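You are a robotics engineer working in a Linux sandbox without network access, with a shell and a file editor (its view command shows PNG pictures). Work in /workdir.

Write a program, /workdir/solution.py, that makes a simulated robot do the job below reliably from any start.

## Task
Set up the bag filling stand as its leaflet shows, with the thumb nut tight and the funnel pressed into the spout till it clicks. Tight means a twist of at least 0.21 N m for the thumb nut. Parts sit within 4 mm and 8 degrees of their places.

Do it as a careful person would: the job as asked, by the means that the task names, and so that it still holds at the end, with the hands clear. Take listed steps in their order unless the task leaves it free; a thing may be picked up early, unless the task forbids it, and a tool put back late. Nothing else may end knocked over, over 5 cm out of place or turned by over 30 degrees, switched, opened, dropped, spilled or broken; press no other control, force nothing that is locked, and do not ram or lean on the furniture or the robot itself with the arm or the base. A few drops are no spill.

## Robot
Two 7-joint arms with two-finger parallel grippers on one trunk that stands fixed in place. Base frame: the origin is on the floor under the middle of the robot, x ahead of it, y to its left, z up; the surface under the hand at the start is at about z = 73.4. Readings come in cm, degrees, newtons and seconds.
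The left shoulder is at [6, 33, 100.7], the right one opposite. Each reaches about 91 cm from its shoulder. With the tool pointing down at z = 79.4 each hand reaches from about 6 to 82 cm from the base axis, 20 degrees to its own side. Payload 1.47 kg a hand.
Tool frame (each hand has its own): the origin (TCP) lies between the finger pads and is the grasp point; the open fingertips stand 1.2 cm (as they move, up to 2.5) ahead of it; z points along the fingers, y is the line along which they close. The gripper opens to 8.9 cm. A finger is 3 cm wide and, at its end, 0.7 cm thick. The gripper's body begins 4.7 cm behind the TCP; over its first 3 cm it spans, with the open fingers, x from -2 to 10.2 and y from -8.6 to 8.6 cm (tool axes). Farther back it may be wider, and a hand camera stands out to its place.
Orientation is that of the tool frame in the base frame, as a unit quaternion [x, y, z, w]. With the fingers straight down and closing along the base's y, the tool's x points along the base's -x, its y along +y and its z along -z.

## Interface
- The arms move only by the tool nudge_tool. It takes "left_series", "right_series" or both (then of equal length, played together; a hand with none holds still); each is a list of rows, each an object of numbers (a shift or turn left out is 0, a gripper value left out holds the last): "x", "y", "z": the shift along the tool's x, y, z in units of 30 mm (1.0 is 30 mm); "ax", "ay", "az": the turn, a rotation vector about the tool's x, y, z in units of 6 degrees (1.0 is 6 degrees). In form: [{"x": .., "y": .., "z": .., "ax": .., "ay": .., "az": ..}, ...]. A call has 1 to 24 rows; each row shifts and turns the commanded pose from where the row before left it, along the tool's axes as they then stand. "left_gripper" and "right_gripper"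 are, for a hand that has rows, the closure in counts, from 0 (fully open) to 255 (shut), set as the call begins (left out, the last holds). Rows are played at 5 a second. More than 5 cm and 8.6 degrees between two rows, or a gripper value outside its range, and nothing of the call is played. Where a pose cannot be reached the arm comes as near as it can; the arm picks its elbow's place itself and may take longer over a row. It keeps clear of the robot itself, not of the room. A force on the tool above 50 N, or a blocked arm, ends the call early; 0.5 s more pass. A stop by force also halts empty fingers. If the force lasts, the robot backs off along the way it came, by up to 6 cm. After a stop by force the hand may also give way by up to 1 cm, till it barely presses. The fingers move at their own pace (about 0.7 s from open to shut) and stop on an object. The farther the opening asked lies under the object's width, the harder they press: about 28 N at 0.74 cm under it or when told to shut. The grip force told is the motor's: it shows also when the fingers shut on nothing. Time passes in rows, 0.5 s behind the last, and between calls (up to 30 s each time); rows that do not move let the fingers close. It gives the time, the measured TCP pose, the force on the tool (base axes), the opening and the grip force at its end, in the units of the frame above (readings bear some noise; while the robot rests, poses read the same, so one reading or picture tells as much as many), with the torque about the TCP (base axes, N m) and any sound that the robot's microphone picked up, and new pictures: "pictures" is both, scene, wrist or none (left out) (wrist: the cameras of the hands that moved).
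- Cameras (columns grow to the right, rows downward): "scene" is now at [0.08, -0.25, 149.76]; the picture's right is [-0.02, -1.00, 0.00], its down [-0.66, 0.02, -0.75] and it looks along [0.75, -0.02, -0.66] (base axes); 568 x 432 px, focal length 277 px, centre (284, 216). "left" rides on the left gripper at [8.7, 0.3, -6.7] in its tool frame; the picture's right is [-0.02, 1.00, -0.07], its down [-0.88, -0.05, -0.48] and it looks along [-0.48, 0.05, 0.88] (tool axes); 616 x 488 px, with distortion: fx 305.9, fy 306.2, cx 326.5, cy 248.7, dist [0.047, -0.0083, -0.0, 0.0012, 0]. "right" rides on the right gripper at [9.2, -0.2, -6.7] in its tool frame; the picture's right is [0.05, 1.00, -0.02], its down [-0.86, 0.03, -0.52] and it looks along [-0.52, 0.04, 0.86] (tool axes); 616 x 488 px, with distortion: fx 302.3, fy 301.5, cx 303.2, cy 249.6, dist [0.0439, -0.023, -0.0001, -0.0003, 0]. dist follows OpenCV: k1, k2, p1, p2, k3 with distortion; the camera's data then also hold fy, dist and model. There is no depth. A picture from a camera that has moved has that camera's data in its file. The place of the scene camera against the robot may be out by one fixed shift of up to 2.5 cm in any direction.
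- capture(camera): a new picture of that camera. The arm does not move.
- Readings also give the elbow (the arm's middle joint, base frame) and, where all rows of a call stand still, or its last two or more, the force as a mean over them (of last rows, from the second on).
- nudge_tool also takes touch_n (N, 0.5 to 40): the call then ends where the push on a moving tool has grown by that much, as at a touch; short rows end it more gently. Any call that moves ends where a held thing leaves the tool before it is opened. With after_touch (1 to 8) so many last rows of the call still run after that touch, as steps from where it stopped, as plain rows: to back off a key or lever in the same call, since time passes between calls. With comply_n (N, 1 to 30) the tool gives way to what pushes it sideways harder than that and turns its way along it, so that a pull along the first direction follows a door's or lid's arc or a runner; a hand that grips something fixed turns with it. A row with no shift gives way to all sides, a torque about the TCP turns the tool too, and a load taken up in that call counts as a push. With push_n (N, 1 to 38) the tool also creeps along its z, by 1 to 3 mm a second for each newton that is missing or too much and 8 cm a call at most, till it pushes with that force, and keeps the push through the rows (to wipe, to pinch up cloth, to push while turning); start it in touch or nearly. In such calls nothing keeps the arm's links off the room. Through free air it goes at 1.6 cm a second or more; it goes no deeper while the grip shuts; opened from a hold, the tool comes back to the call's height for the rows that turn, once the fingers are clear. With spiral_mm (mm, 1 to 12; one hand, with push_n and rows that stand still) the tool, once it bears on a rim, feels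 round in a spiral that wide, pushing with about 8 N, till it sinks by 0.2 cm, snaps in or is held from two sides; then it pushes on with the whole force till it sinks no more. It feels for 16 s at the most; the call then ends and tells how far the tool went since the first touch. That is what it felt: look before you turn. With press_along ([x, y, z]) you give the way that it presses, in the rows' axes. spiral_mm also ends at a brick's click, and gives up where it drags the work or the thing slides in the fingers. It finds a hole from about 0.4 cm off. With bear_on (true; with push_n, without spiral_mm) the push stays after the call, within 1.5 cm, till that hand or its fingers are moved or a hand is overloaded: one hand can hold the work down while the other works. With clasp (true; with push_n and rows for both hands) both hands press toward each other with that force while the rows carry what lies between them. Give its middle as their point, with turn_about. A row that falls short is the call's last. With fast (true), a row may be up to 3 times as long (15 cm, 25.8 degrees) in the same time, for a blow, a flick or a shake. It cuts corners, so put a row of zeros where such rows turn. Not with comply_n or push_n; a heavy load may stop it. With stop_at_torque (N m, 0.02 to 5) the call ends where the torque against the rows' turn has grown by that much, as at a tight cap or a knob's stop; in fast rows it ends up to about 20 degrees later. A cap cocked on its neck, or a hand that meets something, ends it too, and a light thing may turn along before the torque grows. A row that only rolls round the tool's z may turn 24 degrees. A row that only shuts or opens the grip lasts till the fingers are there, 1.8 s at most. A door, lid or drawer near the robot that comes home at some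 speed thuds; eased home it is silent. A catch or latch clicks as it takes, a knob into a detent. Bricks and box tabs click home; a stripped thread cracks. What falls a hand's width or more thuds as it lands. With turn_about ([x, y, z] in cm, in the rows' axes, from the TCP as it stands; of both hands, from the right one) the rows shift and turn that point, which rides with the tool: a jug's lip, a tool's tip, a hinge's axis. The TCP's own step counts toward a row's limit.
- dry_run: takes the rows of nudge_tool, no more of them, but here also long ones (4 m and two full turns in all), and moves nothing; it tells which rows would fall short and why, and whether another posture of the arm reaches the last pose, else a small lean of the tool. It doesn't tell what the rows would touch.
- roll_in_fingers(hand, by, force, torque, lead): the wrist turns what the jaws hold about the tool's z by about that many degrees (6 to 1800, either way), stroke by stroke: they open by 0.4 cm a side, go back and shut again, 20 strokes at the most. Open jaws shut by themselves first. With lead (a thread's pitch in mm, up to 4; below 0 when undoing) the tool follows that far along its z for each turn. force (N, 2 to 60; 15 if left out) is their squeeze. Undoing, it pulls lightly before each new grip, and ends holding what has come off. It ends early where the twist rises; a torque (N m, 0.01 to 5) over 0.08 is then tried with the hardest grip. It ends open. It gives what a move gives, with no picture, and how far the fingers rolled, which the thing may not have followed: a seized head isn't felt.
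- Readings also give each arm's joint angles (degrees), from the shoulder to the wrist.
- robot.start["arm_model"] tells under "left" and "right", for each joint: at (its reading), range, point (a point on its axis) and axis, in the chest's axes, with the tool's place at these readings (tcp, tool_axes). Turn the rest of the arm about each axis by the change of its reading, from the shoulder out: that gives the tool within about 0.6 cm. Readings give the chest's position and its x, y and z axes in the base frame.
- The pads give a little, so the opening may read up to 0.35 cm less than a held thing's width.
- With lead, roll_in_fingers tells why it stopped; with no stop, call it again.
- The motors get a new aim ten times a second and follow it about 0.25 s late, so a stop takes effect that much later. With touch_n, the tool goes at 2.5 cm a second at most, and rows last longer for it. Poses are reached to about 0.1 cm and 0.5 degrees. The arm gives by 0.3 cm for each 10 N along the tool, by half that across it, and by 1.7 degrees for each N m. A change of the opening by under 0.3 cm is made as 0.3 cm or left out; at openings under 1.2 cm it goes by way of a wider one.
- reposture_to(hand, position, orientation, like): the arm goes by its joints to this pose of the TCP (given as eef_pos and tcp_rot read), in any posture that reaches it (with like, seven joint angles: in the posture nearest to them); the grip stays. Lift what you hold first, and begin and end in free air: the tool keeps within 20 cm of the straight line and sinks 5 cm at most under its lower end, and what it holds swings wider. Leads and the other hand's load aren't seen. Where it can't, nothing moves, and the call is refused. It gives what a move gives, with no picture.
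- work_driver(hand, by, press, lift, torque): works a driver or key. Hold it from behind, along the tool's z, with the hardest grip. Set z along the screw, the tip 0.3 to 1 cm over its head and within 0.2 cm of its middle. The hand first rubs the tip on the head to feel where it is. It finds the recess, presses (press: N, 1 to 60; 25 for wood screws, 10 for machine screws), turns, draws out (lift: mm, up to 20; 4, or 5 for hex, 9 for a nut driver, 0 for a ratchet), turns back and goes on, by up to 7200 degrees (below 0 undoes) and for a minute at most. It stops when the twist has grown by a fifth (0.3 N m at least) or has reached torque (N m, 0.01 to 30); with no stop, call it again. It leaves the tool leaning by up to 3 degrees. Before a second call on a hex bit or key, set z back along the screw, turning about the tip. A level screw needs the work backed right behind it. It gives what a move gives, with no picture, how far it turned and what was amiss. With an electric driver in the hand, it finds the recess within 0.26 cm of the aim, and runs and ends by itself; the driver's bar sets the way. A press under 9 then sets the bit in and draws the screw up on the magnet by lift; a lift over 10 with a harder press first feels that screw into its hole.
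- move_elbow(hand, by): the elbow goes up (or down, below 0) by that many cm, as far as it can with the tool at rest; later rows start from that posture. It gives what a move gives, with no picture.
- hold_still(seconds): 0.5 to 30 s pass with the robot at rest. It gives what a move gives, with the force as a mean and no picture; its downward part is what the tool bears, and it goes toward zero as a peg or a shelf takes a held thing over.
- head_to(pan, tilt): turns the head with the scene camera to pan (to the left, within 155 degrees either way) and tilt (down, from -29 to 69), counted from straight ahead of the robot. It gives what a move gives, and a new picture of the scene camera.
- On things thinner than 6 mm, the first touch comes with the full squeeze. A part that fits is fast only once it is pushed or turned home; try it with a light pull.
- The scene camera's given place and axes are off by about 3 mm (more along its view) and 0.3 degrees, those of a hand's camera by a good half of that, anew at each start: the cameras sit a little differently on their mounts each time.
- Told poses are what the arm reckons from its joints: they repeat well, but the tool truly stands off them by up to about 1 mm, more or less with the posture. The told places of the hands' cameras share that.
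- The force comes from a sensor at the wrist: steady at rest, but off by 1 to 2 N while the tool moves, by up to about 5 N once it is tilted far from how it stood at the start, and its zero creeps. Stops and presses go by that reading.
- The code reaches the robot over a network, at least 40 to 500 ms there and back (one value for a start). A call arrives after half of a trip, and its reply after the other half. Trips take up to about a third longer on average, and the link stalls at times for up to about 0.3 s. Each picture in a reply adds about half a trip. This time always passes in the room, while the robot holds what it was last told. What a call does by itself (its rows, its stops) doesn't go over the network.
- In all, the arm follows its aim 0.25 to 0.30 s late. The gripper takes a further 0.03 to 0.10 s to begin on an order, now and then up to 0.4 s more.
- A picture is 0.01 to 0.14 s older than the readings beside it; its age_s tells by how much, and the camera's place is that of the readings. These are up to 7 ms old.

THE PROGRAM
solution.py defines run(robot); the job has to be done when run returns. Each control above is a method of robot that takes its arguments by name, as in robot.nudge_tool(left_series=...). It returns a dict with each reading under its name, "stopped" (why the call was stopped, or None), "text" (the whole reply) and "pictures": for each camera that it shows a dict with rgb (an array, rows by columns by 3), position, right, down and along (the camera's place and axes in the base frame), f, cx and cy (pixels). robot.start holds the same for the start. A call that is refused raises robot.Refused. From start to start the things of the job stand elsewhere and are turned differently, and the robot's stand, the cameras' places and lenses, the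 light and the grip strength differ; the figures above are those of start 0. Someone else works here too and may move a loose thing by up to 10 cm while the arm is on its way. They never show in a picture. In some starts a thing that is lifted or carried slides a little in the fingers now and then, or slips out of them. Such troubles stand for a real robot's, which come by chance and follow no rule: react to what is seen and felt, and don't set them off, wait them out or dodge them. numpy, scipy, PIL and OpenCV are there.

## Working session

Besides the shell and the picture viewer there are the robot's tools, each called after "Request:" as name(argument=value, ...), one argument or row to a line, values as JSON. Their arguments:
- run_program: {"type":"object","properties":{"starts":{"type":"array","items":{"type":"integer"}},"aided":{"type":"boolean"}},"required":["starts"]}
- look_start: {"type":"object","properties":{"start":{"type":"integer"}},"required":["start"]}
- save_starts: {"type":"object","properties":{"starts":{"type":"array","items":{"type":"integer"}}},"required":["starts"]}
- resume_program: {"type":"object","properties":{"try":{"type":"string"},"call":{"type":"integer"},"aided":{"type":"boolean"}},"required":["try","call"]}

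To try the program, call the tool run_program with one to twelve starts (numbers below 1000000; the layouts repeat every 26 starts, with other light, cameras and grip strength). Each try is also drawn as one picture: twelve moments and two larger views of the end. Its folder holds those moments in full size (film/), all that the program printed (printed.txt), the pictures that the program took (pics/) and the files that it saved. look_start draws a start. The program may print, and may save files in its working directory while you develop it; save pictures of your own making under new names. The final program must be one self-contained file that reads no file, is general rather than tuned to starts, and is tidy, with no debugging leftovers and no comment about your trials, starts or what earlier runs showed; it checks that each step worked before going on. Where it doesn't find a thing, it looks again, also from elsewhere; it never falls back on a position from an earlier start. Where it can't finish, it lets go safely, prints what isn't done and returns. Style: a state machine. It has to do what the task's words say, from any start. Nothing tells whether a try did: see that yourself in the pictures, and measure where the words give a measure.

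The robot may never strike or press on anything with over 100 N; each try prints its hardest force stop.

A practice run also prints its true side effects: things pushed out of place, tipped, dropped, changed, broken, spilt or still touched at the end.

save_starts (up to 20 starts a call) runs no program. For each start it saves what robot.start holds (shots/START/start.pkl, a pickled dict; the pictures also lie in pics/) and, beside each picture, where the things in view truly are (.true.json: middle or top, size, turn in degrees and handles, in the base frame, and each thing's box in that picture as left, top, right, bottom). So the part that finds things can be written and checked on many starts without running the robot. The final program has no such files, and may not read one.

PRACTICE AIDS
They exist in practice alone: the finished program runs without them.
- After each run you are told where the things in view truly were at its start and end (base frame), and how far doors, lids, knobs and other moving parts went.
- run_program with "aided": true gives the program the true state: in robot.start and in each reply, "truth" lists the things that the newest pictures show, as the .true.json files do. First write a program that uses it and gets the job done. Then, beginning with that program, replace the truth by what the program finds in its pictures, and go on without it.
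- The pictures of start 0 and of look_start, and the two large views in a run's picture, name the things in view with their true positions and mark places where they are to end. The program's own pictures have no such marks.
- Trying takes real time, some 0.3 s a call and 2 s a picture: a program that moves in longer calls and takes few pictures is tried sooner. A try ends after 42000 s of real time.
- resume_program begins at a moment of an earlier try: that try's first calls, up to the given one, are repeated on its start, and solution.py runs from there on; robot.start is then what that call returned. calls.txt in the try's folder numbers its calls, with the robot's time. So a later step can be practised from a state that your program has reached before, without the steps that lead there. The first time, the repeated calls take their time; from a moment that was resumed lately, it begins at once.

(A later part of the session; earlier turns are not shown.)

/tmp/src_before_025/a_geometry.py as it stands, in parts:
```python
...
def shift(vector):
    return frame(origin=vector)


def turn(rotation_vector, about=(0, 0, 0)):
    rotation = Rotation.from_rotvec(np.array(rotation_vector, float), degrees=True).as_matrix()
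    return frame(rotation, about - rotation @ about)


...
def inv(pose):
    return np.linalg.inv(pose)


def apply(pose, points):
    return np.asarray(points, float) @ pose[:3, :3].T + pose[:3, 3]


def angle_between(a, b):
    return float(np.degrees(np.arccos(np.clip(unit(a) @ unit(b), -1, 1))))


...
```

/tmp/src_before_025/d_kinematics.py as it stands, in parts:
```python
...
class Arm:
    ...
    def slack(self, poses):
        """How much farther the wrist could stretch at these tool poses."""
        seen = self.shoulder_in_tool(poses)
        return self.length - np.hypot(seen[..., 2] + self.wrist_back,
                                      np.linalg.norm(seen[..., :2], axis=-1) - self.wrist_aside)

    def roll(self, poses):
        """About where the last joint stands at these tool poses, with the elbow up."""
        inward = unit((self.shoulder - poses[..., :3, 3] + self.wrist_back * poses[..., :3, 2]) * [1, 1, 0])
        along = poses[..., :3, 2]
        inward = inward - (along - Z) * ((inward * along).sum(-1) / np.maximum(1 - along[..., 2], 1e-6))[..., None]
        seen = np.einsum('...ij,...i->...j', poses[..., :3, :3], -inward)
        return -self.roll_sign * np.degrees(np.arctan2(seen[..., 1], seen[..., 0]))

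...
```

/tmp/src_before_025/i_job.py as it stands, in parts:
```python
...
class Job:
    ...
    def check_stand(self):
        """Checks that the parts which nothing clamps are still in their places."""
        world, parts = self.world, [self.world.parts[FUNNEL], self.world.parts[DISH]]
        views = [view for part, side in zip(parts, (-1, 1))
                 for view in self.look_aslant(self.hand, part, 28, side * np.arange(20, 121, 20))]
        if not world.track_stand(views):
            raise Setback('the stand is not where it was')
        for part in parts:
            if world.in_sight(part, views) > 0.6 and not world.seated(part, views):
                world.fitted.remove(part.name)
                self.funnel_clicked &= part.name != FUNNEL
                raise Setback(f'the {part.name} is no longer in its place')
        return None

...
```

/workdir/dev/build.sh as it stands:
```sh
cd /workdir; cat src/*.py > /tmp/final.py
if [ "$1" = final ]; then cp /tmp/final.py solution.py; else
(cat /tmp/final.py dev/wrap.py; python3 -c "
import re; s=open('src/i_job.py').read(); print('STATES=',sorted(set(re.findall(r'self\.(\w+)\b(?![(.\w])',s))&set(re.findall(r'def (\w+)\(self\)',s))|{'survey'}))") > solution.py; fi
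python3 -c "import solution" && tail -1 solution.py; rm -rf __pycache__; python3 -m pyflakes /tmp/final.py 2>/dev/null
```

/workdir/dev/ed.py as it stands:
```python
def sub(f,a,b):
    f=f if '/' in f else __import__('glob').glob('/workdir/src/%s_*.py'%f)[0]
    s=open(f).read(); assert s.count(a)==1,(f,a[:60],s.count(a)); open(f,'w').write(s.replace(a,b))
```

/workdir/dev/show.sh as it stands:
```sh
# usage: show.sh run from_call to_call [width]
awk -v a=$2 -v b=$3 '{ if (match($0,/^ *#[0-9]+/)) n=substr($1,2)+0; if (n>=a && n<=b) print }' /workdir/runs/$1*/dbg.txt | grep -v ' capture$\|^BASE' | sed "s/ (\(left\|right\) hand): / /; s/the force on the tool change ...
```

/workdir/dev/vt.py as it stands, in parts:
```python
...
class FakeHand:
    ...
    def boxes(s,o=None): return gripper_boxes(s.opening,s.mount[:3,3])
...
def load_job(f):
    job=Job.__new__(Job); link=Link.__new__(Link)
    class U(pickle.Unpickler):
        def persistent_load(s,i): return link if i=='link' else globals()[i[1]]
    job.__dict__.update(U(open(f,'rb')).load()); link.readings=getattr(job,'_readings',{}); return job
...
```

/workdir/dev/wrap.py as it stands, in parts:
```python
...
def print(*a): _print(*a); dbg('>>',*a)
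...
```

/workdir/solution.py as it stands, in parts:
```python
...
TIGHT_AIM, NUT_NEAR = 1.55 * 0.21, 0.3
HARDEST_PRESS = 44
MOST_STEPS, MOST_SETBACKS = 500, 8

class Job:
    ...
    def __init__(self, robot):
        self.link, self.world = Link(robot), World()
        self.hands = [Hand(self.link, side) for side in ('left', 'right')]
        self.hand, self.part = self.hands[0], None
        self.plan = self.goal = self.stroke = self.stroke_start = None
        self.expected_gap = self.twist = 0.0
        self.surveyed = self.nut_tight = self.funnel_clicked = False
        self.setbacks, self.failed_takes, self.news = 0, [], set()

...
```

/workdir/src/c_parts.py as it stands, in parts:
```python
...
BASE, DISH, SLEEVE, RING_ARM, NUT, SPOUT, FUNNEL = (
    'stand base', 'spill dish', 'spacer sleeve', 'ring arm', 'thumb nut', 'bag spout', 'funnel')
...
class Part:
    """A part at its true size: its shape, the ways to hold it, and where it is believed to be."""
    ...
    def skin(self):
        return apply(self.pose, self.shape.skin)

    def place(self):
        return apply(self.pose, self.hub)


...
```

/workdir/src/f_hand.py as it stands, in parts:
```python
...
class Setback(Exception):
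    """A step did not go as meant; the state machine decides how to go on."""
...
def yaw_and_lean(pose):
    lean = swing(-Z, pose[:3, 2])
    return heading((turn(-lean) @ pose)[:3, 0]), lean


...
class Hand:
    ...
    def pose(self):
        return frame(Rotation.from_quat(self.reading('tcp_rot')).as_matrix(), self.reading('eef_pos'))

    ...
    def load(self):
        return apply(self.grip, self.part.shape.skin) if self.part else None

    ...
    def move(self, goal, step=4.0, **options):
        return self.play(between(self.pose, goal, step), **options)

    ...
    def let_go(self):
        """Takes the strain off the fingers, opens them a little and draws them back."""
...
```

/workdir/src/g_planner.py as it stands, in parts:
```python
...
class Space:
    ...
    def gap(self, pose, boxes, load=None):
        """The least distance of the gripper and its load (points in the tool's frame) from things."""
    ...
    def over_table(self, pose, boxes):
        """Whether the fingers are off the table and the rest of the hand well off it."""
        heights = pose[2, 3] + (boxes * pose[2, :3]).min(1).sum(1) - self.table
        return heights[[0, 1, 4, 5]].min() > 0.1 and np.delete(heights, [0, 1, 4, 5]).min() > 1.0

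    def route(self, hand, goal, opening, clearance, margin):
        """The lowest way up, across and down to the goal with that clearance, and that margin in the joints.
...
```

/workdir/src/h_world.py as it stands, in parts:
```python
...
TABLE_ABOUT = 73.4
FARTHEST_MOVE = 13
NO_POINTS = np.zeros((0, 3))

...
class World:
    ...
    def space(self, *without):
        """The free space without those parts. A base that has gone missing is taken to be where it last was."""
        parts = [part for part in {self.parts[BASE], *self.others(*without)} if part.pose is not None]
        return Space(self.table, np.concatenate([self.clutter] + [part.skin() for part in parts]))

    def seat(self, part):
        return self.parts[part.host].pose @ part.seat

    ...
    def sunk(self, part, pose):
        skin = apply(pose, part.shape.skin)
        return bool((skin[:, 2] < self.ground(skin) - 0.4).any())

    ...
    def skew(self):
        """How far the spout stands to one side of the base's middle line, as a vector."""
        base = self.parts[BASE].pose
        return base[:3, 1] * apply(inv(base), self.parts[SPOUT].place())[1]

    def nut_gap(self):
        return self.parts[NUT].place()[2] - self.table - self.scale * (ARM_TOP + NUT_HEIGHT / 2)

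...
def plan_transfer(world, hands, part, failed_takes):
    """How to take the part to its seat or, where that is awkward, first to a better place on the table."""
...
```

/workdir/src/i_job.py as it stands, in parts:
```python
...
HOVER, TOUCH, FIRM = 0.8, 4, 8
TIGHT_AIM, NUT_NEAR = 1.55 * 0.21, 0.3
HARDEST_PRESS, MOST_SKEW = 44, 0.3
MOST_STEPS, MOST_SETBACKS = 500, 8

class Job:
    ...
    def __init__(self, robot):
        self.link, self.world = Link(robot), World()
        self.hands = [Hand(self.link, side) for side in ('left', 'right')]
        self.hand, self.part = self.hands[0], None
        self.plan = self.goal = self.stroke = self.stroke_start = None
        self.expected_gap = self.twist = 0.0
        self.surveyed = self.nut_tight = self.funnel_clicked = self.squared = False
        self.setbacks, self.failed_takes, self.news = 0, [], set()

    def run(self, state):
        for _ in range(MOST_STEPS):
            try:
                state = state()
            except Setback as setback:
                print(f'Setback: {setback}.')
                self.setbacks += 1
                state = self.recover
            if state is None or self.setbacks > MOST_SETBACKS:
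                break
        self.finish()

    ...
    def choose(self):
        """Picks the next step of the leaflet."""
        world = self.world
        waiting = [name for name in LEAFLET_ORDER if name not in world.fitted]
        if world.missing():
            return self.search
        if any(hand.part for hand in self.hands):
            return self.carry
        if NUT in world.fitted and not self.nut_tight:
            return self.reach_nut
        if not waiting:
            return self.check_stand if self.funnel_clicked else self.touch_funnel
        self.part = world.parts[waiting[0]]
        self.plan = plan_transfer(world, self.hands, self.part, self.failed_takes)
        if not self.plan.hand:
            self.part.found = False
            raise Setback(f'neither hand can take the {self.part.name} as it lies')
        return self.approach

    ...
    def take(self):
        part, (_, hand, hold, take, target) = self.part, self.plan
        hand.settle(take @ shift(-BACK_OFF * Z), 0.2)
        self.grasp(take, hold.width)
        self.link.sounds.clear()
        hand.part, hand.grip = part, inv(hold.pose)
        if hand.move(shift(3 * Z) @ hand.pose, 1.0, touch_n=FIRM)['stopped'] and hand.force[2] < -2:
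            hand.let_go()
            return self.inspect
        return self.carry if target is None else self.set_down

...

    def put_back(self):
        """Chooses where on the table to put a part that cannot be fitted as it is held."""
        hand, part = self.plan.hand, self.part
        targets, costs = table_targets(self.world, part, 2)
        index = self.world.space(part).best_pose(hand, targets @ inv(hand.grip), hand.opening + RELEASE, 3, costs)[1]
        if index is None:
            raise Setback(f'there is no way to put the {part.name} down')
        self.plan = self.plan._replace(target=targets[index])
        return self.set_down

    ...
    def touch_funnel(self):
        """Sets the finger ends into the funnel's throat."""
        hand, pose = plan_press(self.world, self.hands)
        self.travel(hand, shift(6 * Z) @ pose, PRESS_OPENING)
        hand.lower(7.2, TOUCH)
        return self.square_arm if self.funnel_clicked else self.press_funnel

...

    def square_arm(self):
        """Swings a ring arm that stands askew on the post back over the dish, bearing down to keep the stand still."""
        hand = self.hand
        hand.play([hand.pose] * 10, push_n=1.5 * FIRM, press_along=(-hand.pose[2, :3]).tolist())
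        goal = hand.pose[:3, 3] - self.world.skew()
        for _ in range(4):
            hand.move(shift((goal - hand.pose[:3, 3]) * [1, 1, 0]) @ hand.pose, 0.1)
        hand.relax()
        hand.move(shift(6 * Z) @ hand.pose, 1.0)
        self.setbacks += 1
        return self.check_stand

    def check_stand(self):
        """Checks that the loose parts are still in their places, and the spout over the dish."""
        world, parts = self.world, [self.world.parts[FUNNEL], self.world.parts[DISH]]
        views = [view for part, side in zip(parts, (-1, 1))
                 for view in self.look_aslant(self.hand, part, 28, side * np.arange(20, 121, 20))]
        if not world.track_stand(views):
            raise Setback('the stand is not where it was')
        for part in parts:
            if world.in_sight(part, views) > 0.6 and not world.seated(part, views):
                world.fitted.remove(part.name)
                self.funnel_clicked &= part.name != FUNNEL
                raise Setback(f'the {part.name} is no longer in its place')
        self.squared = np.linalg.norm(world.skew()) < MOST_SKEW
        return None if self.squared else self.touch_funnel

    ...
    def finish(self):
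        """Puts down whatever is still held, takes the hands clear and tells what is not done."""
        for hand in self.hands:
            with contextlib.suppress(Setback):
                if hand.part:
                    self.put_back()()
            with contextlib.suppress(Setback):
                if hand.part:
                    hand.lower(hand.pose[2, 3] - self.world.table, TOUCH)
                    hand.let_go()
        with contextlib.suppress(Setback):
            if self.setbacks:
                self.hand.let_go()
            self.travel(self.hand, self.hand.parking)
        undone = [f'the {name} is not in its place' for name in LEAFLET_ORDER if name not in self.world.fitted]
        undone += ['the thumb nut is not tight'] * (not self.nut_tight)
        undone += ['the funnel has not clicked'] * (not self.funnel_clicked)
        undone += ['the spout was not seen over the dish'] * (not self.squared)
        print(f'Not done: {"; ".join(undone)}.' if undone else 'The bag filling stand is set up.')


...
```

```bash
cd /workdir && cat > /tmp/e.py <<'E'
exec(open('dev/ed.py').read())
sub('i',"        self.setbacks += 1\n        return self.check_stand","        return self.check_stand")
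sub('i','''        self.squared = np.linalg.norm(world.skew()) < MOST_SKEW
        return None if self.squared else self.touch_funnel''','''        if world.askew():
            raise Setback('the ring arm stands askew')
        return None''')
sub('i',"self.funnel_clicked = self.squared = False","self.funnel_clicked = False")
sub('i',"HARDEST_PRESS, MOST_SKEW = 44, 0.3\n","HARDEST_PRESS = 44\n")
sub('i',"['the spout was not seen over the dish'] * (not self.squared)","['the ring arm stands askew'] * self.world.askew()")
sub('i',"self.check_stand if self.funnel_clicked else self.touch_funnel","self.check_stand if self.funnel_clicked and not world.askew() else self.touch_funnel")
sub('h',"FARTHEST_MOVE = 13\n","FARTHEST_MOVE, MOST_SKEW = 13, 0.3\n")
sub('h','''    def nut_gap(self):''','''    def askew(self):
        return SPOUT in self.fitted and bool(np.linalg.norm(self.skew()) > MOST_SKEW)

    def nut_gap(self):''')
E
python3 /tmp/e.py; cat dev/cfg0.py; cat dev/cfg.py; cat > /tmp/t1.py <<'E'
exec(open('/workdir/dev/vt.py').read())
job=load_job('runs/024_start57/st_436_recover.pkl'); w=job.world; h=job.hand; part=job.part
goal=shift(3*Z)@job.plan.target@inv(h.grip); sp=w.space(part); boxes=h.boxes(); load=h.load()
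for cl,m in ((2,15),(2,0)):
    t=time.time(); p=sp.route(h,goal,None,cl,m); print(cl,m,p and len(p),time.time()-t); 
    if p: print([tuple(np.round(x[:3,3])) for x in p[::4]]); break
fs=sorted(glob.glob('runs/024_start60/st_*_choose.pkl')); print(fs[-3:])
for f in fs[-3:]:
    job=load_job(f); w=job.world; old=w.parts[FUNNEL]; new=Part(FUNNEL,w.scale); new.pose=old.pose; new.found=True; w.parts[FUNNEL]=new
    p=plan_transfer(w,job.hands,new,[]); print(new.place(),new.pose[:3,2],p.cost,p.hand and (p.hand.side,yaw_and_lean(p.take),p.hold.width))
sp=w.space(new)
for hold in new.holds:
    if hold.width>3:
      for h in job.hands:
        P=new.pose@new.symmetries@hold.pose; lean=np.degrees(np.arccos(-P[:,2,2])); ok=lean<62
        if ok.any(): print(h.side,round(angle_between(hold.pose[:3,2],-Z)),[(int(l),round(h.arm.slack(x),1),int(h.arm.roll(x)),sp.over_table(x,h.boxes(hold.opening)),round(sp.gap(x,h.boxes(hold.opening)),1)) for l,x in zip(lean[ok],P[ok])])
E
python3 /tmp/t1.py | sed 's/np.float64//g; s/np.True_/T/g; s/np.False_/F/g' | cut -c1-330
```

```text
SAVE=('choose','carry','align','insert','inspect','grip_nut','press_funnel','recover','reach_nut','tighten_nut','check_stand','take','check_nut')
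RESUME=('014_start2',49,'carry')
LIMIT=3600
SAVE=('choose','carry','align','insert','inspect','grip_nut','press_funnel','recover','reach_nut','tighten_nut','check_stand','take','check_nut')
RESUME=('014_start2',49,'carry')
LIMIT=3600
DROP=(DISH,RING_ARM,SPOUT,FUNNEL); LIMIT=6000
2 15 25 0.3667638301849365
[((57.0), (8.0), (86.0)), ((54.0), (8.0), (86.0)), ((51.0), (8.0), (85.0)), ((48.0), (7.0), (84.0)), ((46.0), (7.0), (82.0)), ((43.0), (7.0), (81.0)), ((41.0), (7.0), (80.0))]
['runs/024_start60/st_411_choose.pkl', 'runs/024_start60/st_413_choose.pkl', 'runs/024_start60/st_419_choose.pkl']
[81.18  4.3  76.11] [ 0.79 -0.33  0.52] inf None
[81.18  4.3  76.11] [ 0.79 -0.33  0.52] inf None
[81.19  4.3  76.11] [ 0.79 -0.33  0.52] inf None
left 100 [(59, (2.8), -27, F, -4.8), (50, (6.1), -19, F, -3.4), (43, (8.0), -11, F, -2.9), (41, (8.7), -2, T, -2.1), (43, (8.4), 6, F, 0.3), (50, (6.8), 15, F, -0.1), (59, (4.0), 22, F, -0.6)]
right 100 [(59, (-19.6), 73, F, -4.8), (50, (-13.1), 70, F, -3.4), (43, (-6.7), 65, F, -2.9), (41, (-1.0), 60, T, -2.1), (43, (3.2), 54, F, 0.3), (50, (5.5), 47, F, -0.1), (59, (5.9), 39, F, -0.6)]
left 100 [(59, (2.8), 152, F, -3.9), (50, (6.1), 160, F, -3.4), (43, (8.0), 168, F, -2.4), (41, (8.7), 177, F, -2.0), (43, (8.4), -173, F, -1.0), (50, (6.8), -164, F, -0.8), (59, (4.0), -157, F, -1.5)]
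right 100 [(59, (-19.6), -106, F, -3.9), (50, (-13.1), -109, F, -3.4), (43, (-6.7), -114, F, -2.4), (41, (-1.0), -119, F, -2.0), (43, (3.2), -125, F, -1.2), (50, (5.5), -132, F, -1.0), (59, (5.9), -140, F, -1.5)]
left 90 [(52, (0.1), -30, F, -3.8), (42, (3.7), -22, F, -3.5), (34, (5.9), -12, F, -2.4), (30, (6.8), -2, T, -1.9), (34, (6.3), 8, F, 1.4), (42, (4.5), 17, F, 1.5), (52, (1.4), 26, F, 0.7)]
right 90 [(52, (-21.4), 75, F, -3.8), (42, (-14.7), 70, F, -3.5), (34, (-8.2), 65, F, -2.4), (30, (-2.3), 58, T, -1.9), (34, (2.2), 51, F, 1.4), (42, (5.0), 42, F, 1.5), (52, (6.0), 33, F, 0.7)]
left 110 [(58, (8.0), 162, F, -3.4), (52, (9.6), 169, F, -3.2), (50, (10.0), 177, F, -2.2), (52, (9.8), -174, F, -1.7), (58, (8.7), -167, F, -1.5)]
right 110 [(58, (-11.6), -110, F, -3.4), (52, (-5.4), -113, F, -3.2), (50, (-0.0), -116, F, -2.2), (52, (4.0), -121, F, -1.8), (58, (6.0), -126, F, -1.4)]
left 110 [(58, (8.0), -17, F, -3.1), (52, (9.6), -10, F, -3.7), (50, (10.0), -2, T, -2.2), (52, (9.8), 5, F, 0.4), (58, (8.7), 12, F, -0.4)]
right 110 [(58, (-11.6), 69, F, -3.1), (52, (-5.4), 66, F, -3.7), (50, (-0.0), 63, T, -2.2), (52, (4.0), 58, F, 0.4), (58, (6.0), 53, F, -0.4)]
left 90 [(52, (0.1), 149, F, -2.7), (42, (3.7), 157, F, -2.6), (34, (5.9), 167, F, -1.6), (30, (6.8), 177, T, -0.9), (34, (6.3), -171, F, 0.9), (42, (4.5), -162, F, 0.4), (52, (1.4), -153, F, -0.8)]
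right 90 [(52, (-21.4), -104, F, -2.7), (42, (-14.7), -109, F, -2.6), (34, (-8.2), -114, F, -1.6), (30, (-2.3), -121, T, -0.7), (34, (2.2), -128, F, 0.5), (42, (5.0), -137, F, 0.0), (52, (6.0), -146, F, -1.0)]
```

```bash
cd /workdir && cp dev/cfg0.py dev/cfg.py && echo "RESUME=('024_start61',454,'check_stand')" >> dev/cfg.py && sh dev/build.sh && cat > dev/t_mc.py <<'E'
exec(open('/workdir/dev/vt.py').read())
rnd=np.random.default_rng(int(sys.argv[1])); res=collections.defaultdict(lambda:[0,0,0]); t0=time.time(); bad=[]
F=sorted(glob.glob('/workdir/runs/02[012]_*/st_*_take.pkl'))
while time.time()-t0<float(sys.argv[2]):
    f=F[rnd.integers(len(F))]
    try: job=load_job(f)
    except Exception: continue
    w=job.world; old=job.part
    if old.name not in sys.argv[3:] and len(sys.argv)>3: continue
    p=Part(old.name,w.scale); p.found=True; w.parts[p.name]=p
    for _ in range(30):
        t=rnd.uniform(); spot=old.place()*(1-t)+t*w.seat(p)[:3,3]+rnd.normal(size=3)*6; spot[2]=w.table; r=rnd.integers(len(p.rests))
        p.pose=shift(spot)@turn(Z*rnd.uniform(0,360))@p.rests[r]; sp=w.space(p)
        if sp.tree.query(p.skin())[0].min()>0.6 and not w.sunk(p,p.pose) and spot[0]>33 and cKDTree(sp.points[:,:2]).query(spot[:2])[0]>1: break
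    else: continue
    pl=plan_transfer(w,job.hands,p,[]); k=2 if not pl.hand else 1 if pl.target is not None else 0; res[p.name,r][k]+=1
    if k==2: bad.append((f,p.name,p.pose)); print(f.split('/')[-2],p.name,r,'rel base',apply(inv(w.parts[BASE].pose),p.place())[:2],'at',p.place()[:2],'axis',p.pose[:3,2],'gap %.1f'%sp.tree.query(p.skin())[0].min())
for k in sorted(res): print(k[0],k[1],res[k])
pickle.dump(bad,open('/tmp/bad%s.pkl'%sys.argv[1],'wb'))
E
(OMP_NUM_THREADS=1 python3 dev/t_mc.py 1 500 > /tmp/mc1.txt 2>&1 &) ; OMP_NUM_THREADS=1 python3 dev/t_mc.py 2 500 > /tmp/mc2.txt 2>&1; sleep 8; cat /tmp/mc1.txt /tmp/mc2.txt | grep -v "rel base" | sort | head -40; cat /tmp/mc1.txt /tmp/mc2.txt | grep "rel base" | sort -k2,4 | cut -c1-130 | head -50
```

```text
STATES= ['align', 'approach', 'carry', 'check_nut', 'check_stand', 'choose', 'grip_nut', 'insert', 'inspect', 'press_funnel', 'put_back', 'reach_nut', 'recover', 'search', 'set_down', 'square_arm', 'survey', 'swing_back', 'take', 'tighten_nut', 'touch_funnel', 'turn_nut']
python3.13: can't open file '/workdir/dev/t_mc.py': [Errno 2] No such file or directory
python3.13: can't open file '/workdir/dev/t_mc.py': [Errno 2] No such file or directory
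```

Request:
resume_program(
  try="024_start61",
  call=454,
  aided=true,
)

```text
start 61: the program ran to its end; ended at 1189 s after 159 calls; force stops 2, the hardest at 50 N; side effects: none; picture: runs/025_start61/film.png
truly, at the start (base frame, cm): spill dish middle [65.0, 5.6, 74.8], turned -74.0 degrees; spacer sleeve middle [73.5, -5.3, 80.2], turned -99.0 degrees; ring arm middle [64.5, -9.8, 74.4], turned 89.0 degrees; bag spout middle [54.6, 1.2, 76.8], turned 18.0 degrees; thumb nut middle [54.9, -19.0, 74.3], turned 27.0 degrees; filling funnel middle [62.4, -40.0, 77.5], turned -84.0 degrees; filling stand base middle [69.1, -23.7, 82.3], turned -103.0 degrees; burnt bar middle [51.0, -52.7, 75.2], turned -90.0 degrees; bar rest middle [51.0, -52.7, 74.1], turned -90.0 degrees; funnel rest middle [67.3, -48.2, 75.0], turned -104.0 degrees; terminal nut middle [61.1, -59.7, 81.9], turned -101.0 degrees
truly, at the end (base frame, cm): spill dish middle [66.8, -23.2, 76.1], turned -126.0 degrees; ring arm middle [70.0, -24.1, 88.8], turned -100.0 degrees; bag spout middle [66.7, -23.4, 87.9], turned 57.0 degrees; filling funnel middle [66.7, -23.4, 93.7], turned -71.0 degrees; burnt bar middle [51.0, -52.7, 75.2], turned -90.0 degrees; bar rest middle [51.0, -52.7, 74.1], turned -90.0 degrees; terminal nut middle [61.1, -59.7, 81.9], turned -101.0 degrees; new bar middle [59.1, -69.7, 80.6], turned -101.0 degrees; terminal nut middle [57.1, -79.7, 81.9], turned -101.0 degrees; bag sealer middle [58.1, -73.3, 79.5], turned -101.0 degrees; scrap tray middle [42.7, -86.9, 74.7], turned -103.0 degrees
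truly, parts that move: sealer press arm turns from 0 (shut) to 100 (open) degrees: 100 at the start, 100 to 100 on the way, 100 at the end
Setback: the ring arm stands askew.
Setback: the ring arm stands askew.
Setback: the ring arm stands askew.
Setback: the ring arm stands askew.
Setback: the ring arm stands askew.
Setback: the ring arm stands askew.
Setback: the ring arm stands askew.
Setback: the ring arm stands askew.
Setback: the ring arm stands askew.
Not done: the ring arm stands askew.
```

```bash
cd /workdir && sh dev/show.sh 025_start61 455 510 200 | sed "s/{'stops so far[^}]*}//" | cut -c1-175 | head -75; grep -m1 "'2, the" runs/025_start61/dbg.txt | cut -c1-250
```

```text
#457 t846 travel r rows9 {g: 0} [62.95 -24.0 113.35] F [-0.2 0.3 -0.1] T [-0.07 0.01 -0.01] w 8.87 0.0  q [ 1  8  9 83 -4 73 31]
#459 t852 travel r rows20 {g: 0} [56.98 -20.21 101.66] F [-0.1 -0.1 -0.2] T [-0.01 0.01 0.0] w 8.87 0.0  q [   2   -1   13  115   -4   52 -102]
track_stand True stand base like 0.52 stand base err [ 0.   -0.04  0.06] tilt 0.0/0 yaw -102.5/-103.0 0.2s
seated True funnel like 0.61 funnel err [0.03 0.01 0.12] tilt 0.3/0 0.1s offset [-0.05 -0.06  0.13]
seated True spill dish like 0.64 spill dish err [-0.03 -0.06  0.15] tilt 0.4/0 0.1s offset [-0.05 -0.15  0.06]
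>> Setback: the ring arm stands askew.
STATE recover call 460 real 9
#461 t854 set_opening r rows1 {g: 0} [56.99 -20.24 101.67] F [-0.08 -0.07 -0.17] T [0.0 0.02 0.0] w 8.87 0.0 
#462 t855 move r rows5 {} [55.66 -20.17 106.53] F [-0.1 0.0 -0.3] T [-0.02 0.01 -0.02] w 8.87 0.0 
STATE choose call 462 real 11
STATE touch_funnel call 462 real 11
#463 t860 travel r rows17 {g: 226} [66.6 -23.86 101.76] F [0.0 -0.1 0.1] T [0.01 0.02 0.0] w 1.04 0.1  q [ 5 28  4 70 -1 80 -5]
#464 t866 lower r rows24 {'touch_n': 4} [66.59 -23.78 95.55] F [-0.7 -0.2 2.6] T [0.02 -0.01 0.0] w 1.04 0.0 
#465 t867 lower r rows5 {'touch_n': 4} [66.61 -23.76 95.54] F [-0.8 0.0 1.2] T [0.03 0.02 0.02] w 1.04 0.1 {'stopped': '4 TOUCH' 'stops so far': '1 the hardest at 50 N'}
STATE square_arm call 465 real 21
#466 t870 square_arm r rows10 {'push_n': 12.0} [66.73 -23.78 95.45] F [-3.06 -0.03 10.17] T [0.0 -0.06 0.01] w 1.0 0.1 
#467 t872 move r rows7 {} [66.82 -23.61 95.48] F [-4.6 -4.4 11.5] T [-0.14 0.05 -0.05] w 1.04 0.1 
#468 t874 move r rows5 {} [66.86 -23.11 95.4] F [-4.4 -3.9 11.3] T [-0.06 0.11 -0.03] w 1.09 0.2 
#469 t875 move r rows1 {} [66.88 -23.02 95.38] F [-3.8 -2.7 10.7] T [-0.01 0.1 -0.03] w 1.09 0.4 
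#470 t876 move r rows2 {} [66.87 -23.02 95.37] F [-2.9 -1.1 9.8] T [0.08 0.04 -0.01] w 1.09 0.8 
#471 t878 relax r rows4 {} [66.78 -23.06 95.37] F [-0.91 -1.15 6.16] T [0.05 -0.03 -0.01] w 1.09 0.1 
#472 t880 relax r rows4 {} [66.71 -23.04 95.39] F [-0.07 -1.31 2.86] T [0.0 0.0 -0.01] w 1.04 0.1 
#473 t881 relax r rows4 {} [66.69 -23.03 95.39] F [0.1 -1.35 2.43] T [-0.02 0.0 -0.01] w 1.04 0.1 
#474 t883 relax r rows4 {} [66.68 -23.05 95.43] F [-0.2 -1.1 1.62] T [0.0 0.02 0.0] w 1.04 0.1 
#475 t885 move r rows7 {} [66.62 -23.04 101.36] F [0.1 0.0 -0.3] T [-0.01 0.02 0.01] w 1.04 0.0 
STATE check_stand call 475 real 49
#476 t888 travel r rows9 {g: 0} [63.0 -23.99 113.2] F [0.1 -0.1 0.0] T [0.0 0.05 0.0] w 8.87 0.1  q [ 9  8  0 84 -2 72 30]
#478 t893 travel r rows15 {g: 0} [59.83 -18.74 102.5] F [0.2 0.2 0.1] T [-0.04 0.08 -0.01] w 8.87 0.0  q [  9   4   7 106  -5  55 -61]
track_stand True stand base like 0.55 stand base err [ 0.08 -0.03  0.06] tilt 0.0/0 yaw -103.0/-103.0 0.2s
seated True funnel like 0.60 funnel err [ 0.01 -0.01  0.12] tilt 0.1/0 0.1s offset [-0.07 -0.05  0.12]
seated True spill dish like 0.60 spill dish err [ 0.03 -0.04  0.16] tilt 1.3/0 0.1s offset [-0.05 -0.18  0.07]
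>> Setback: the ring arm stands askew.
STATE recover call 479 real 56
#480 t894 set_opening r rows1 {g: 0} [59.84 -18.76 102.52] F [0.21 0.1 0.16] T [-0.02 0.09 -0.01] w 8.87 0.1 
#481 t896 move r rows5 {} [58.53 -18.75 107.34] F [0.1 0.1 -0.2] T [-0.03 0.05 -0.01] w 8.87 0.1 
STATE choose call 481 real 57
STATE touch_funnel call 481 real 57
#482 t900 travel r rows12 {g: 226} [66.61 -23.71 101.78] F [0.2 -0.1 0.1] T [0.01 0.04 0.01] w 0.92 0.1  q [ 8 28  0 69  0 81 -6]
#483 t906 lower r rows24 {'touch_n': 4} [66.65 -23.69 95.52] F [0.2 -0.1 1.1] T [0.0 0.05 0.01] w 0.92 0.0 
#484 t907 lower r rows5 {'touch_n': 4} [66.65 -23.7 95.49] F [-0.5 -0.4 1.1] T [0.01 0.03 0.0] w 0.92 0.1 {'stopped': '4 TOUCH' 'stops so far': '1 the hardest at 50 N'}
STATE square_arm call 484 real 66
#485 t910 square_arm r rows10 {'push_n': 12.0} [66.73 -23.66 95.41] F [-3.05 -0.51 10.28] T [0.06 -0.02 0.02] w 0.88 0.1 
#486 t912 move r rows6 {} [66.76 -23.57 95.45] F [-1.4 0.0 2.2] T [0.08 0.06 0.02] w 0.88 0.1 {'stopped': '4 the force on the tool passed its limit at 50 N (the readings are f
#487 t914 move r rows6 {} [66.92 -23.23 95.58] F [-0.6 -2.3 2.9] T [-0.03 0.04 -0.02] w 0.92 0.1 
#488 t915 move r rows2 {} [66.93 -23.1 95.61] F [-0.7 -2.2 3.3] T [-0.03 0.08 0.0] w 0.92 0.1 
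#489 t916 move r rows1 {} [66.82 -23.06 95.61] F [-0.1 -1.7 2.9] T [-0.02 0.01 -0.01] w 0.92 0.0 
#490 t918 relax r rows4 {} [66.77 -22.99 95.56] F [0.22 -1.75 2.3] T [-0.02 0.0 -0.02] w 0.92 0.1 
#491 t919 relax r rows4 {} [66.75 -22.99 95.58] F [-0.08 -0.96 0.88] T [0.01 0.05 0.0] w 0.88 0.1 
#492 t921 move r rows7 {} [66.77 -22.96 101.62] F [-0.1 -0.2 -0.2] T [0.03 -0.01 0.0] w 0.92 0.0 
STATE check_stand call 492 real 87
#493 t925 travel r rows9 {g: 0} [62.98 -23.93 113.21] F [0.0 -0.5 -0.4] T [0.06 0.02 0.01] w 8.87 0.1  q [13  8 -4 84 -2 72 30]
#495 t929 travel r rows15 {g: 0} [59.95 -18.72 102.39] F [0.0 0.1 -0.2] T [-0.02 0.02 -0.02] w 8.87 0.0  q [ 12   4   3 106  -5  54 -61]
track_stand True stand base like 0.55 stand base err [ 0.06 -0.02  0.06] tilt 0.0/0 yaw -102.9/-103.0 0.2s
seated True funnel like 0.59 funnel err [ 0.01 -0.02  0.12] tilt 0.2/0 0.1s offset [-0.06 -0.05  0.13]
seated True spill dish like 0.61 spill dish err [-0.07 -0.03  0.18] tilt 1.2/0 0.1s offset [-0.05 -0.18  0.08]
>> Setback: the ring arm stands askew.
STATE recover call 496 real 94
#497 t931 set_opening r rows1 {g: 0} [59.96 -18.72 102.4] F [0.13 0.01 -0.13] T [-0.01 0.03 -0.01] w 8.87 0.1 
#498 t933 move r rows6 {} [58.71 -18.73 107.2] F [0.0 -0.2 -0.4] T [0.02 0.02 0.0] w 8.87 0.1 
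STATE choose call 498 real 96
STATE touch_funnel call 498 real 96
#499 t937 travel r rows12 {g: 226} [66.59 -23.63 101.79] F [-0.2 -0.1 -0.2] T [0.02 0.0 0.01] w 1.04 0.1  q [11 28 -3 69  1 81 -7]
#500 t942 lower r rows24 {'touch_n': 4} [66.63 -23.65 95.55] F [0.5 -0.2 0.7] T [0.03 0.02 0.03] w 1.04 0.0 
#501 t944 lower r rows5 {'touch_n': 4} [66.64 -23.62 95.5] F [-0.4 -0.3 0.7] T [0.04 0.02 0.03] w 1.04 0.0 {'stopped': '4 TOUCH' 'stops so far': '2 the hardest at 50 N'}
STATE square_arm call 501 real 104
#502 t947 square_arm r rows10 {'push_n': 12.0} [66.67 -23.62 95.44] F [-2.08 -0.37 10.22] T [0.03 0.01 0.01] w 1.04 0.1 
#503 t949 move r rows6 {} [66.71 -23.5 95.41] F [-4.7 -4.2 11.7] T [-0.08 0.07 -0.02] w 1.04 0.0 
#504 t950 move r rows4 {} [66.76 -23.0 95.35] F [-5.6 -3.2 11.4] T [0.03 0.21 0.0] w 1.12 0.5 
#505 t952 move r rows2 {} [66.85 -22.89 95.32] F [-2.7 -0.7 9.7] T [0.08 -0.02 0.01] w 1.04 0.0 
#506 t954 move r rows3 {} [66.82 -22.95 95.29] F [-3.2 0.7 9.7] T [0.12 -0.02 0.03] w 1.04 0.1 
#507 t955 relax r rows4 {} [66.71 -23.04 95.29] F [-1.36 -0.3 4.72] T [0.06 0.0 0.0] w 1.0 0.0 
#508 t957 relax r rows4 {} [66.66 -23.12 95.28] F [-0.96 -0.45 2.76] T [0.04 0.02 0.02] w 1.0 0.0 
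#509 t958 relax r rows4 {} [66.61 -23.18 95.3] F [-0.06 -1.5 2.11] T [-0.01 0.01 -0.01] w 1.0 0.1 
#510 t960 relax r rows4 {} [66.6 -23.2 95.32] F [-0.12 -1.22 0.93] T [-0.01 0.01 0.0] w 1.0 0.0 
    #486 t912 move r rows6 {} [66.76, -23.57, 95.45] F [-1.4, 0.0, 2.2] T [0.08, 0.06, 0.02] w 0.88 0.1 {'stopped': '4 (right hand): the force on the tool passed its limit at 50 N (the readings are from after the', 'stops so far': '2, the hardest at 
```

```bash
cd /workdir && cat > /tmp/e.py <<'E'
exec(open('dev/ed.py').read())
s=open('src/i_job.py').read(); a=s.index('    def square_arm'); b=s.index('    def check_stand'); open('src/i_job.py','w').write(s[:a]+s[b:])
sub('i','''        if world.askew():
            raise Setback('the ring arm stands askew')
''','')
sub('i',"Checks that the loose parts are still in their places, and the spout over the dish.","Checks that the parts which nothing clamps are still in their places.")
sub('i',"self.funnel_clicked and not world.askew() else","self.funnel_clicked else")
sub('i',"return self.square_arm if self.funnel_clicked else self.press_funnel","return self.press_funnel")
sub('i',"        self.part = world.parts[waiting[0]]\n","        self.part = world.parts[SPOUT if world.askew() and self.squarings < MOST_SQUARINGS else waiting[0]]\n")
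sub('i',"MOST_STEPS, MOST_SETBACKS = 500, 8","MOST_STEPS, MOST_SETBACKS, MOST_SQUARINGS = 500, 8, 2")
sub('i',"self.setbacks, self.failed_takes, self.news = 0, [], set()","self.setbacks, self.squarings, self.failed_takes, self.news = 0, 0, [], set()")
sub('i',"""        hand.part, hand.grip = part, inv(hold.pose)
""","""        hand.part, hand.grip = part, inv(hold.pose)
        if part.name in self.world.fitted:
            return self.square_arm
""")
sub('i','''    def put_back(self):''','''    def square_arm(self):
        """With the spout held in its ring, swings a ring arm that stands askew on the post back over the dish."""
        goal = shift(-1.2 * self.world.skew()) @ self.hand.pose
        self.world.fitted.remove(SPOUT)
        self.squarings += 1
        for _ in range(3):
            self.hand.move(goal, 0.1, touch_n=FIRM)
        self.hand.let_go()
        return self.inspect

    def put_back(self):''')
E
python3 /tmp/e.py; cp dev/cfg0.py dev/cfg.py; echo "RESUME=('024_start61',370,'inspect')" >> dev/cfg.py; sh dev/build.sh
cat > dev/t_mc.py <<'E'
exec(open('/workdir/dev/vt.py').read())
rnd=np.random.default_rng(int(sys.argv[1])); res=collections.defaultdict(lambda:[0,0,0]); t0=time.time(); bad=[]
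F=sorted(glob.glob('/workdir/runs/02[012]_*/st_*_take.pkl'))
while time.time()-t0<float(sys.argv[2]):
    f=F[rnd.integers(len(F))]
    try: job=load_job(f)
    except Exception: continue
    w=job.world; old=job.part
    if old.name not in sys.argv[3:] and len(sys.argv)>3: continue
    p=Part(old.name,w.scale); p.found=True; w.parts[p.name]=p
    for _ in range(30):
        t=rnd.uniform(); spot=old.place()*(1-t)+t*w.seat(p)[:3,3]+rnd.normal(size=3)*6; spot[2]=w.table; r=rnd.integers(len(p.rests))
        p.pose=shift(spot)@turn(Z*rnd.uniform(0,360))@p.rests[r]; sp=w.space(p)
        if sp.tree.query(p.skin())[0].min()>0.6 and not w.sunk(p,p.pose) and spot[0]>33 and cKDTree(sp.points[:,:2]).query(spot[:2])[0]>1: break
    else: continue
    pl=plan_transfer(w,job.hands,p,[]); k=2 if not pl.hand else 1 if pl.target is not None else 0; res[p.name,r][k]+=1
    if k==2: bad.append((f,p.name,p.pose)); print(f.split('/')[-2],p.name,r,'rel base',apply(inv(w.parts[BASE].pose),p.place())[:2],'at',p.place()[:2],'axis',p.pose[:3,2],'gap %.1f'%sp.tree.query(p.skin())[0].min())
for k in sorted(res): print(k[0],k[1],res[k])
pickle.dump(bad,open('/tmp/bad%s.pkl'%sys.argv[1],'wb'))
E
(OMP_NUM_THREADS=1 nohup python3 dev/t_mc.py 1 1000 > /tmp/mc1.txt 2>&1 &)
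```

```text
STATES= ['align', 'approach', 'carry', 'check_nut', 'check_stand', 'choose', 'grip_nut', 'insert', 'inspect', 'press_funnel', 'put_back', 'reach_nut', 'recover', 'search', 'set_down', 'square_arm', 'survey', 'swing_back', 'take', 'tighten_nut', 'touch_funnel', 'turn_nut']
```

Request:
resume_program(
  try="024_start61",
  call=370,
  aided=true,
)

```text
start 61: the program ran to its end; ended at 832 s after 78 calls; force stops 0; side effects: none; picture: runs/026_start61/film.png
truly, at the start (base frame, cm): spill dish middle [65.0, 5.6, 74.8], turned -74.0 degrees; spacer sleeve middle [73.5, -5.3, 80.2], turned -99.0 degrees; ring arm middle [64.5, -9.8, 74.4], turned 89.0 degrees; bag spout middle [54.6, 1.2, 76.8], turned 18.0 degrees; thumb nut middle [54.9, -19.0, 74.3], turned 27.0 degrees; filling funnel middle [62.4, -40.0, 77.5], turned -84.0 degrees; filling stand base middle [69.1, -23.7, 82.3], turned -103.0 degrees; burnt bar middle [51.0, -52.7, 75.2], turned -90.0 degrees; bar rest middle [51.0, -52.7, 74.1], turned -90.0 degrees; funnel rest middle [67.3, -48.2, 75.0], turned -104.0 degrees; terminal nut middle [61.1, -59.7, 81.9], turned -101.0 degrees
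truly, at the end (base frame, cm): spill dish middle [66.7, -23.0, 76.1], turned -130.0 degrees; spacer sleeve middle [74.7, -24.9, 81.4], turned -138.0 degrees; ring arm middle [70.0, -24.3, 88.8], turned -98.0 degrees; bag spout middle [66.5, -23.8, 87.9], turned 77.0 degrees; filling funnel middle [66.5, -23.8, 93.7], turned -84.0 degrees; burnt bar middle [51.0, -52.7, 75.2], turned -90.0 degrees; bar rest middle [51.0, -52.7, 74.1], turned -90.0 degrees; terminal nut middle [61.1, -59.7, 81.9], turned -101.0 degrees; new bar middle [59.1, -69.7, 80.6], turned -101.0 degrees; terminal nut middle [57.1, -79.7, 81.9], turned -101.0 degrees; bag sealer middle [58.1, -73.3, 79.5], turned -101.0 degrees; scrap tray middle [42.7, -86.9, 74.7], turned -103.0 degrees
truly, parts that move: sealer press arm turns from 0 (shut) to 100 (open) degrees: 100 at the start, 100 to 100 on the way, 100 at the end
The bag spout is in its place.
The bag spout is in its place.
The bag spout is in its place.
The funnel is in its place.
The funnel has clicked into the spout.
Not done: the ring arm stands askew.
```

```bash
cd /workdir && sh dev/show.sh 026_start61 370 415 200 | cut -c1-165 | head -75; grep -v "rel base" /tmp/mc1.txt | sort | head -40; grep "rel base" /tmp/mc1.txt | sort -k2,4 | cut -c1-130 | head -50
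```

```text
#374 t701 travel r rows12 {g: 0} [62.52 -23.49 101.43] F [-0.1 0.1 0.0] T [-0.02 0.03 -0.01] w 8.84 0.0  q [  2   7   8 104  -5  53 -33]
track_stand True stand base like 0.67 stand base err [0.06 0.06 0.06] tilt 0.0/0 yaw -103.5/-103.0 0.1s
seated True bag spout like 0.76 bag spout err [ 0.06 -0.02  0.1 ] tilt 0.5/0 0.0s offset [-0.05 -0.02 -0.02]
>> The bag spout is in its place.
STATE choose call 375 real 6
plan bag spout 4.2 right pitch 0 yaw/lean 31.814727159168953 [-0.49  0.22  0.  ]  0.7s
STATE approach call 375 real 7
#376 t705 travel r rows6 {g: 63} [66.65 -23.85 104.15] F [-0.3 0.2 -0.1] T [-0.02 -0.04 0.01] w 6.77 0.1  q [  4  30   7  64  -3  86 -21]
track True bag spout like 0.67 bag spout err [ 0.04 -0.07  0.04] tilt 0.7/0 0.0s
#378 t707 travel r rows4 {g: 63} [66.52 -23.85 97.18] F [-0.1 0.1 0.0] T [0.0 0.0 0.01] w 6.77 0.0  q [  3  29   6  77  -4  74 -20]
track True bag spout like 0.64 bag spout err [-0.02 -0.12  0.02] tilt 1.7/0 0.0s
STATE take call 379 real 11
#380 t711 move r rows6 {'touch_n': 4} [66.55 -23.92 92.12] F [-0.4 0.2 0.0] T [-0.04 -0.04 0.01] w 6.77 0.1 
#381 t713 set_opening r rows1 {g: 255} [66.55 -23.9 92.15] F [-0.2 0.08 0.07] T [-0.02 0.0 0.0] w 4.67 27.2 
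STATE square_arm call 381 real 15
#382 t715 move r rows14 {'touch_n': 8} [66.61 -23.75 92.14] F [-0.5 -0.5 0.1] T [0.01 -0.01 -0.01] w 4.67 27.7 {'stopped': '10 TOUCH'}
#383 t718 move r rows12 {'touch_n': 8} [66.62 -23.76 92.13] F [-0.9 -1.3 0.2] T [-0.04 -0.01 0.0] w 4.67 27.5 {'stopped': '7 TOUCH'}
#384 t720 move r rows12 {'touch_n': 8} [66.61 -23.72 92.13] F [-1.3 -2.0 0.1] T [-0.06 0.02 0.0] w 4.67 27.6 {'stopped': '8 TOUCH'}
#385 t722 relax r rows4 {} [66.59 -23.73 92.13] F [-0.87 -1.31 0.26] T [-0.07 0.04 -0.01] w 4.67 28.0 
#386 t723 set_opening r rows1 {g: 78} [66.68 -23.71 92.18] F [-0.38 -0.15 0.14] T [-0.02 -0.02 0.0] w 6.21 0.0 
#387 t724 move r rows5 {} [66.66 -23.63 97.14] F [-0.1 -0.1 -0.2] T [0.01 0.0 0.01] w 6.21 0.2 
STATE inspect call 387 real 30
#389 t729 travel r rows12 {g: 0} [62.43 -23.42 101.4] F [-0.1 0.1 -0.1] T [-0.04 0.02 -0.01] w 8.87 0.0  q [ 10   7   0 104  -3  53  39]
track_stand True stand base like 0.67 stand base err [0.04 0.08 0.06] tilt 0.0/0 yaw -103.6/-103.0 0.1s
seated True bag spout like 0.69 bag spout err [-0.02  0.01  0.06] tilt 0.5/0 0.0s offset [-0.02  0.13 -0.06]
>> The bag spout is in its place.
STATE choose call 390 real 34
plan bag spout 4.4 right pitch 0 yaw/lean -42.22054628886619 [ 0.2   0.41 -0.  ]  0.7s
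STATE approach call 390 real 34
#391 t732 travel r rows6 {g: 63} [66.68 -23.83 104.19] F [-0.1 0.0 0.0] T [0.01 0.01 0.0] w 6.68 0.0  q [ 9 29 -1 64  1 86 50]
track True bag spout like 0.64 bag spout err [0.01 0.01 0.14] tilt 0.2/0 0.0s
#393 t735 travel r rows4 {g: 63} [66.56 -23.8 97.2] F [-0.1 0.1 -0.2] T [-0.02 0.0 0.0] w 6.68 0.0  q [ 9 28 -1 77  0 73 50]
track True bag spout like 0.62 bag spout err [-0.08  0.14  0.02] tilt 0.9/0 0.0s
STATE take call 394 real 39
#395 t738 move r rows6 {'touch_n': 4} [66.63 -23.78 92.15] F [-0.3 0.2 0.0] T [-0.03 -0.04 0.01] w 6.68 0.0 
#396 t739 move r rows1 {} [66.55 -23.67 92.16] F [-0.2 0.3 -0.3] T [-0.04 -0.02 0.01] w 6.68 0.0 
#397 t741 set_opening r rows1 {g: 255} [66.53 -23.71 92.15] F [-0.36 -0.06 0.36] T [-0.04 -0.01 0.02] w 4.64 27.8 
STATE square_arm call 397 real 44
#398 t743 move r rows10 {'touch_n': 8} [66.53 -23.68 92.16] F [-0.4 -0.2 0.2] T [-0.03 -0.01 0.01] w 4.64 27.9 {'stopped': '7 TOUCH'}
#399 t745 move r rows9 {'touch_n': 8} [66.52 -23.68 92.15] F [-0.3 -0.2 0.1] T [-0.01 0.0 0.01] w 4.64 27.5 {'stopped': '6 TOUCH'}
#400 t748 move r rows9 {'touch_n': 8} [66.52 -23.66 92.15] F [-0.6 -0.4 0.0] T [-0.04 0.0 0.0] w 4.64 28.1 {'stopped': '8 TOUCH'}
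#401 t749 set_opening r rows1 {g: 78} [66.52 -23.66 92.05] F [-0.29 0.1 0.03] T [-0.04 -0.01 0.0] w 6.15 0.0 
#402 t750 move r rows5 {} [66.52 -23.72 97.08] F [0.0 0.1 -0.1] T [-0.02 0.0 0.0] w 6.21 0.0 
STATE inspect call 402 real 56
#404 t755 travel r rows12 {g: 0} [62.22 -23.68 101.39] F [-0.2 0.0 0.0] T [-0.01 0.0 -0.02] w 8.87 0.0  q [  5   6   5 105  -4  52  -5]
track_stand True stand base like 0.60 stand base err [0.04 0.1  0.06] tilt 0.0/0 yaw -103.7/-103.0 0.1s
seated True bag spout like 0.73 bag spout err [-0.02  0.06  0.12] tilt 0.5/0 0.0s offset [-0.01  0.07 -0.01]
>> The bag spout is in its place.
STATE choose call 405 real 60
plan funnel 0.0 right pitch 0 yaw/lean -13.674002717388001 [ 0. -0.  0.]  0.0s
STATE approach call 405 real 60
#406 t758 travel r rows8 {g: 181} [61.13 -44.94 94.24] F [-0.1 0.1 0.1] T [-0.01 0.0 0.01] w 2.57 0.1  q [-7 19 -5 96  2 64  0]
track True funnel like 0.67 funnel err [ 0.01 -0.01  0.11] tilt 0.0/0 0.1s
#408 t760 travel r rows4 {g: 181} [61.33 -44.81 87.35] F [-0.1 0.1 0.1] T [0.0 0.0 0.02] w 2.57 0.0  q [ -7  23  -5 101   2  55   0]
track True funnel like 0.75 funnel err [-0.01 -0.    0.11] tilt 0.0/0 0.1s
STATE take call 409 real 64
#410 t764 move r rows6 {'touch_n': 4} [61.32 -44.83 82.36] F [0.0 0.0 -0.2] T [-0.01 0.01 0.01] w 2.57 0.2 
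#411 t765 set_opening r rows1 {g: 255} [61.27 -44.91 82.46] F [-0.42 0.0 1.26] T [0.11 0.03 0.03] w 0.56 26.4 
#412 t767 move r rows4 {'touch_n': 8} [61.26 -44.85 85.38] F [0.0 -0.1 -0.3] T [0.0 0.02 0.01] w 0.56 27.3 
STATE carry call 412 real 69
held 0.71 d [ 0.03 -0.01  0.06] [-2.36  0.88  0.15] funnel err [-0.05 -0.04  0.17] tilt 2.7/3 0.3s
#414 t772 travel r rows9 {} [65.66 -28.59 104.75] F [-0.3 0.2 -0.5] T [-0.06 -0.05 0.01] w 0.56 26.9  q [ 3 26  0 68  2 85 15]
STATE align call 414 real 76
held 0.72 d [ 0. -0. -0.] [-0.22 -0.01 -0.01] funnel err [ 0.   -0.11  0.17] tilt 1.0/1 0.3s
track_stand True stand base like 0.54 stand base err [0.04 0.09 0.06] tilt 0.0/0 yaw -103.4/-103.0 0.1s
```

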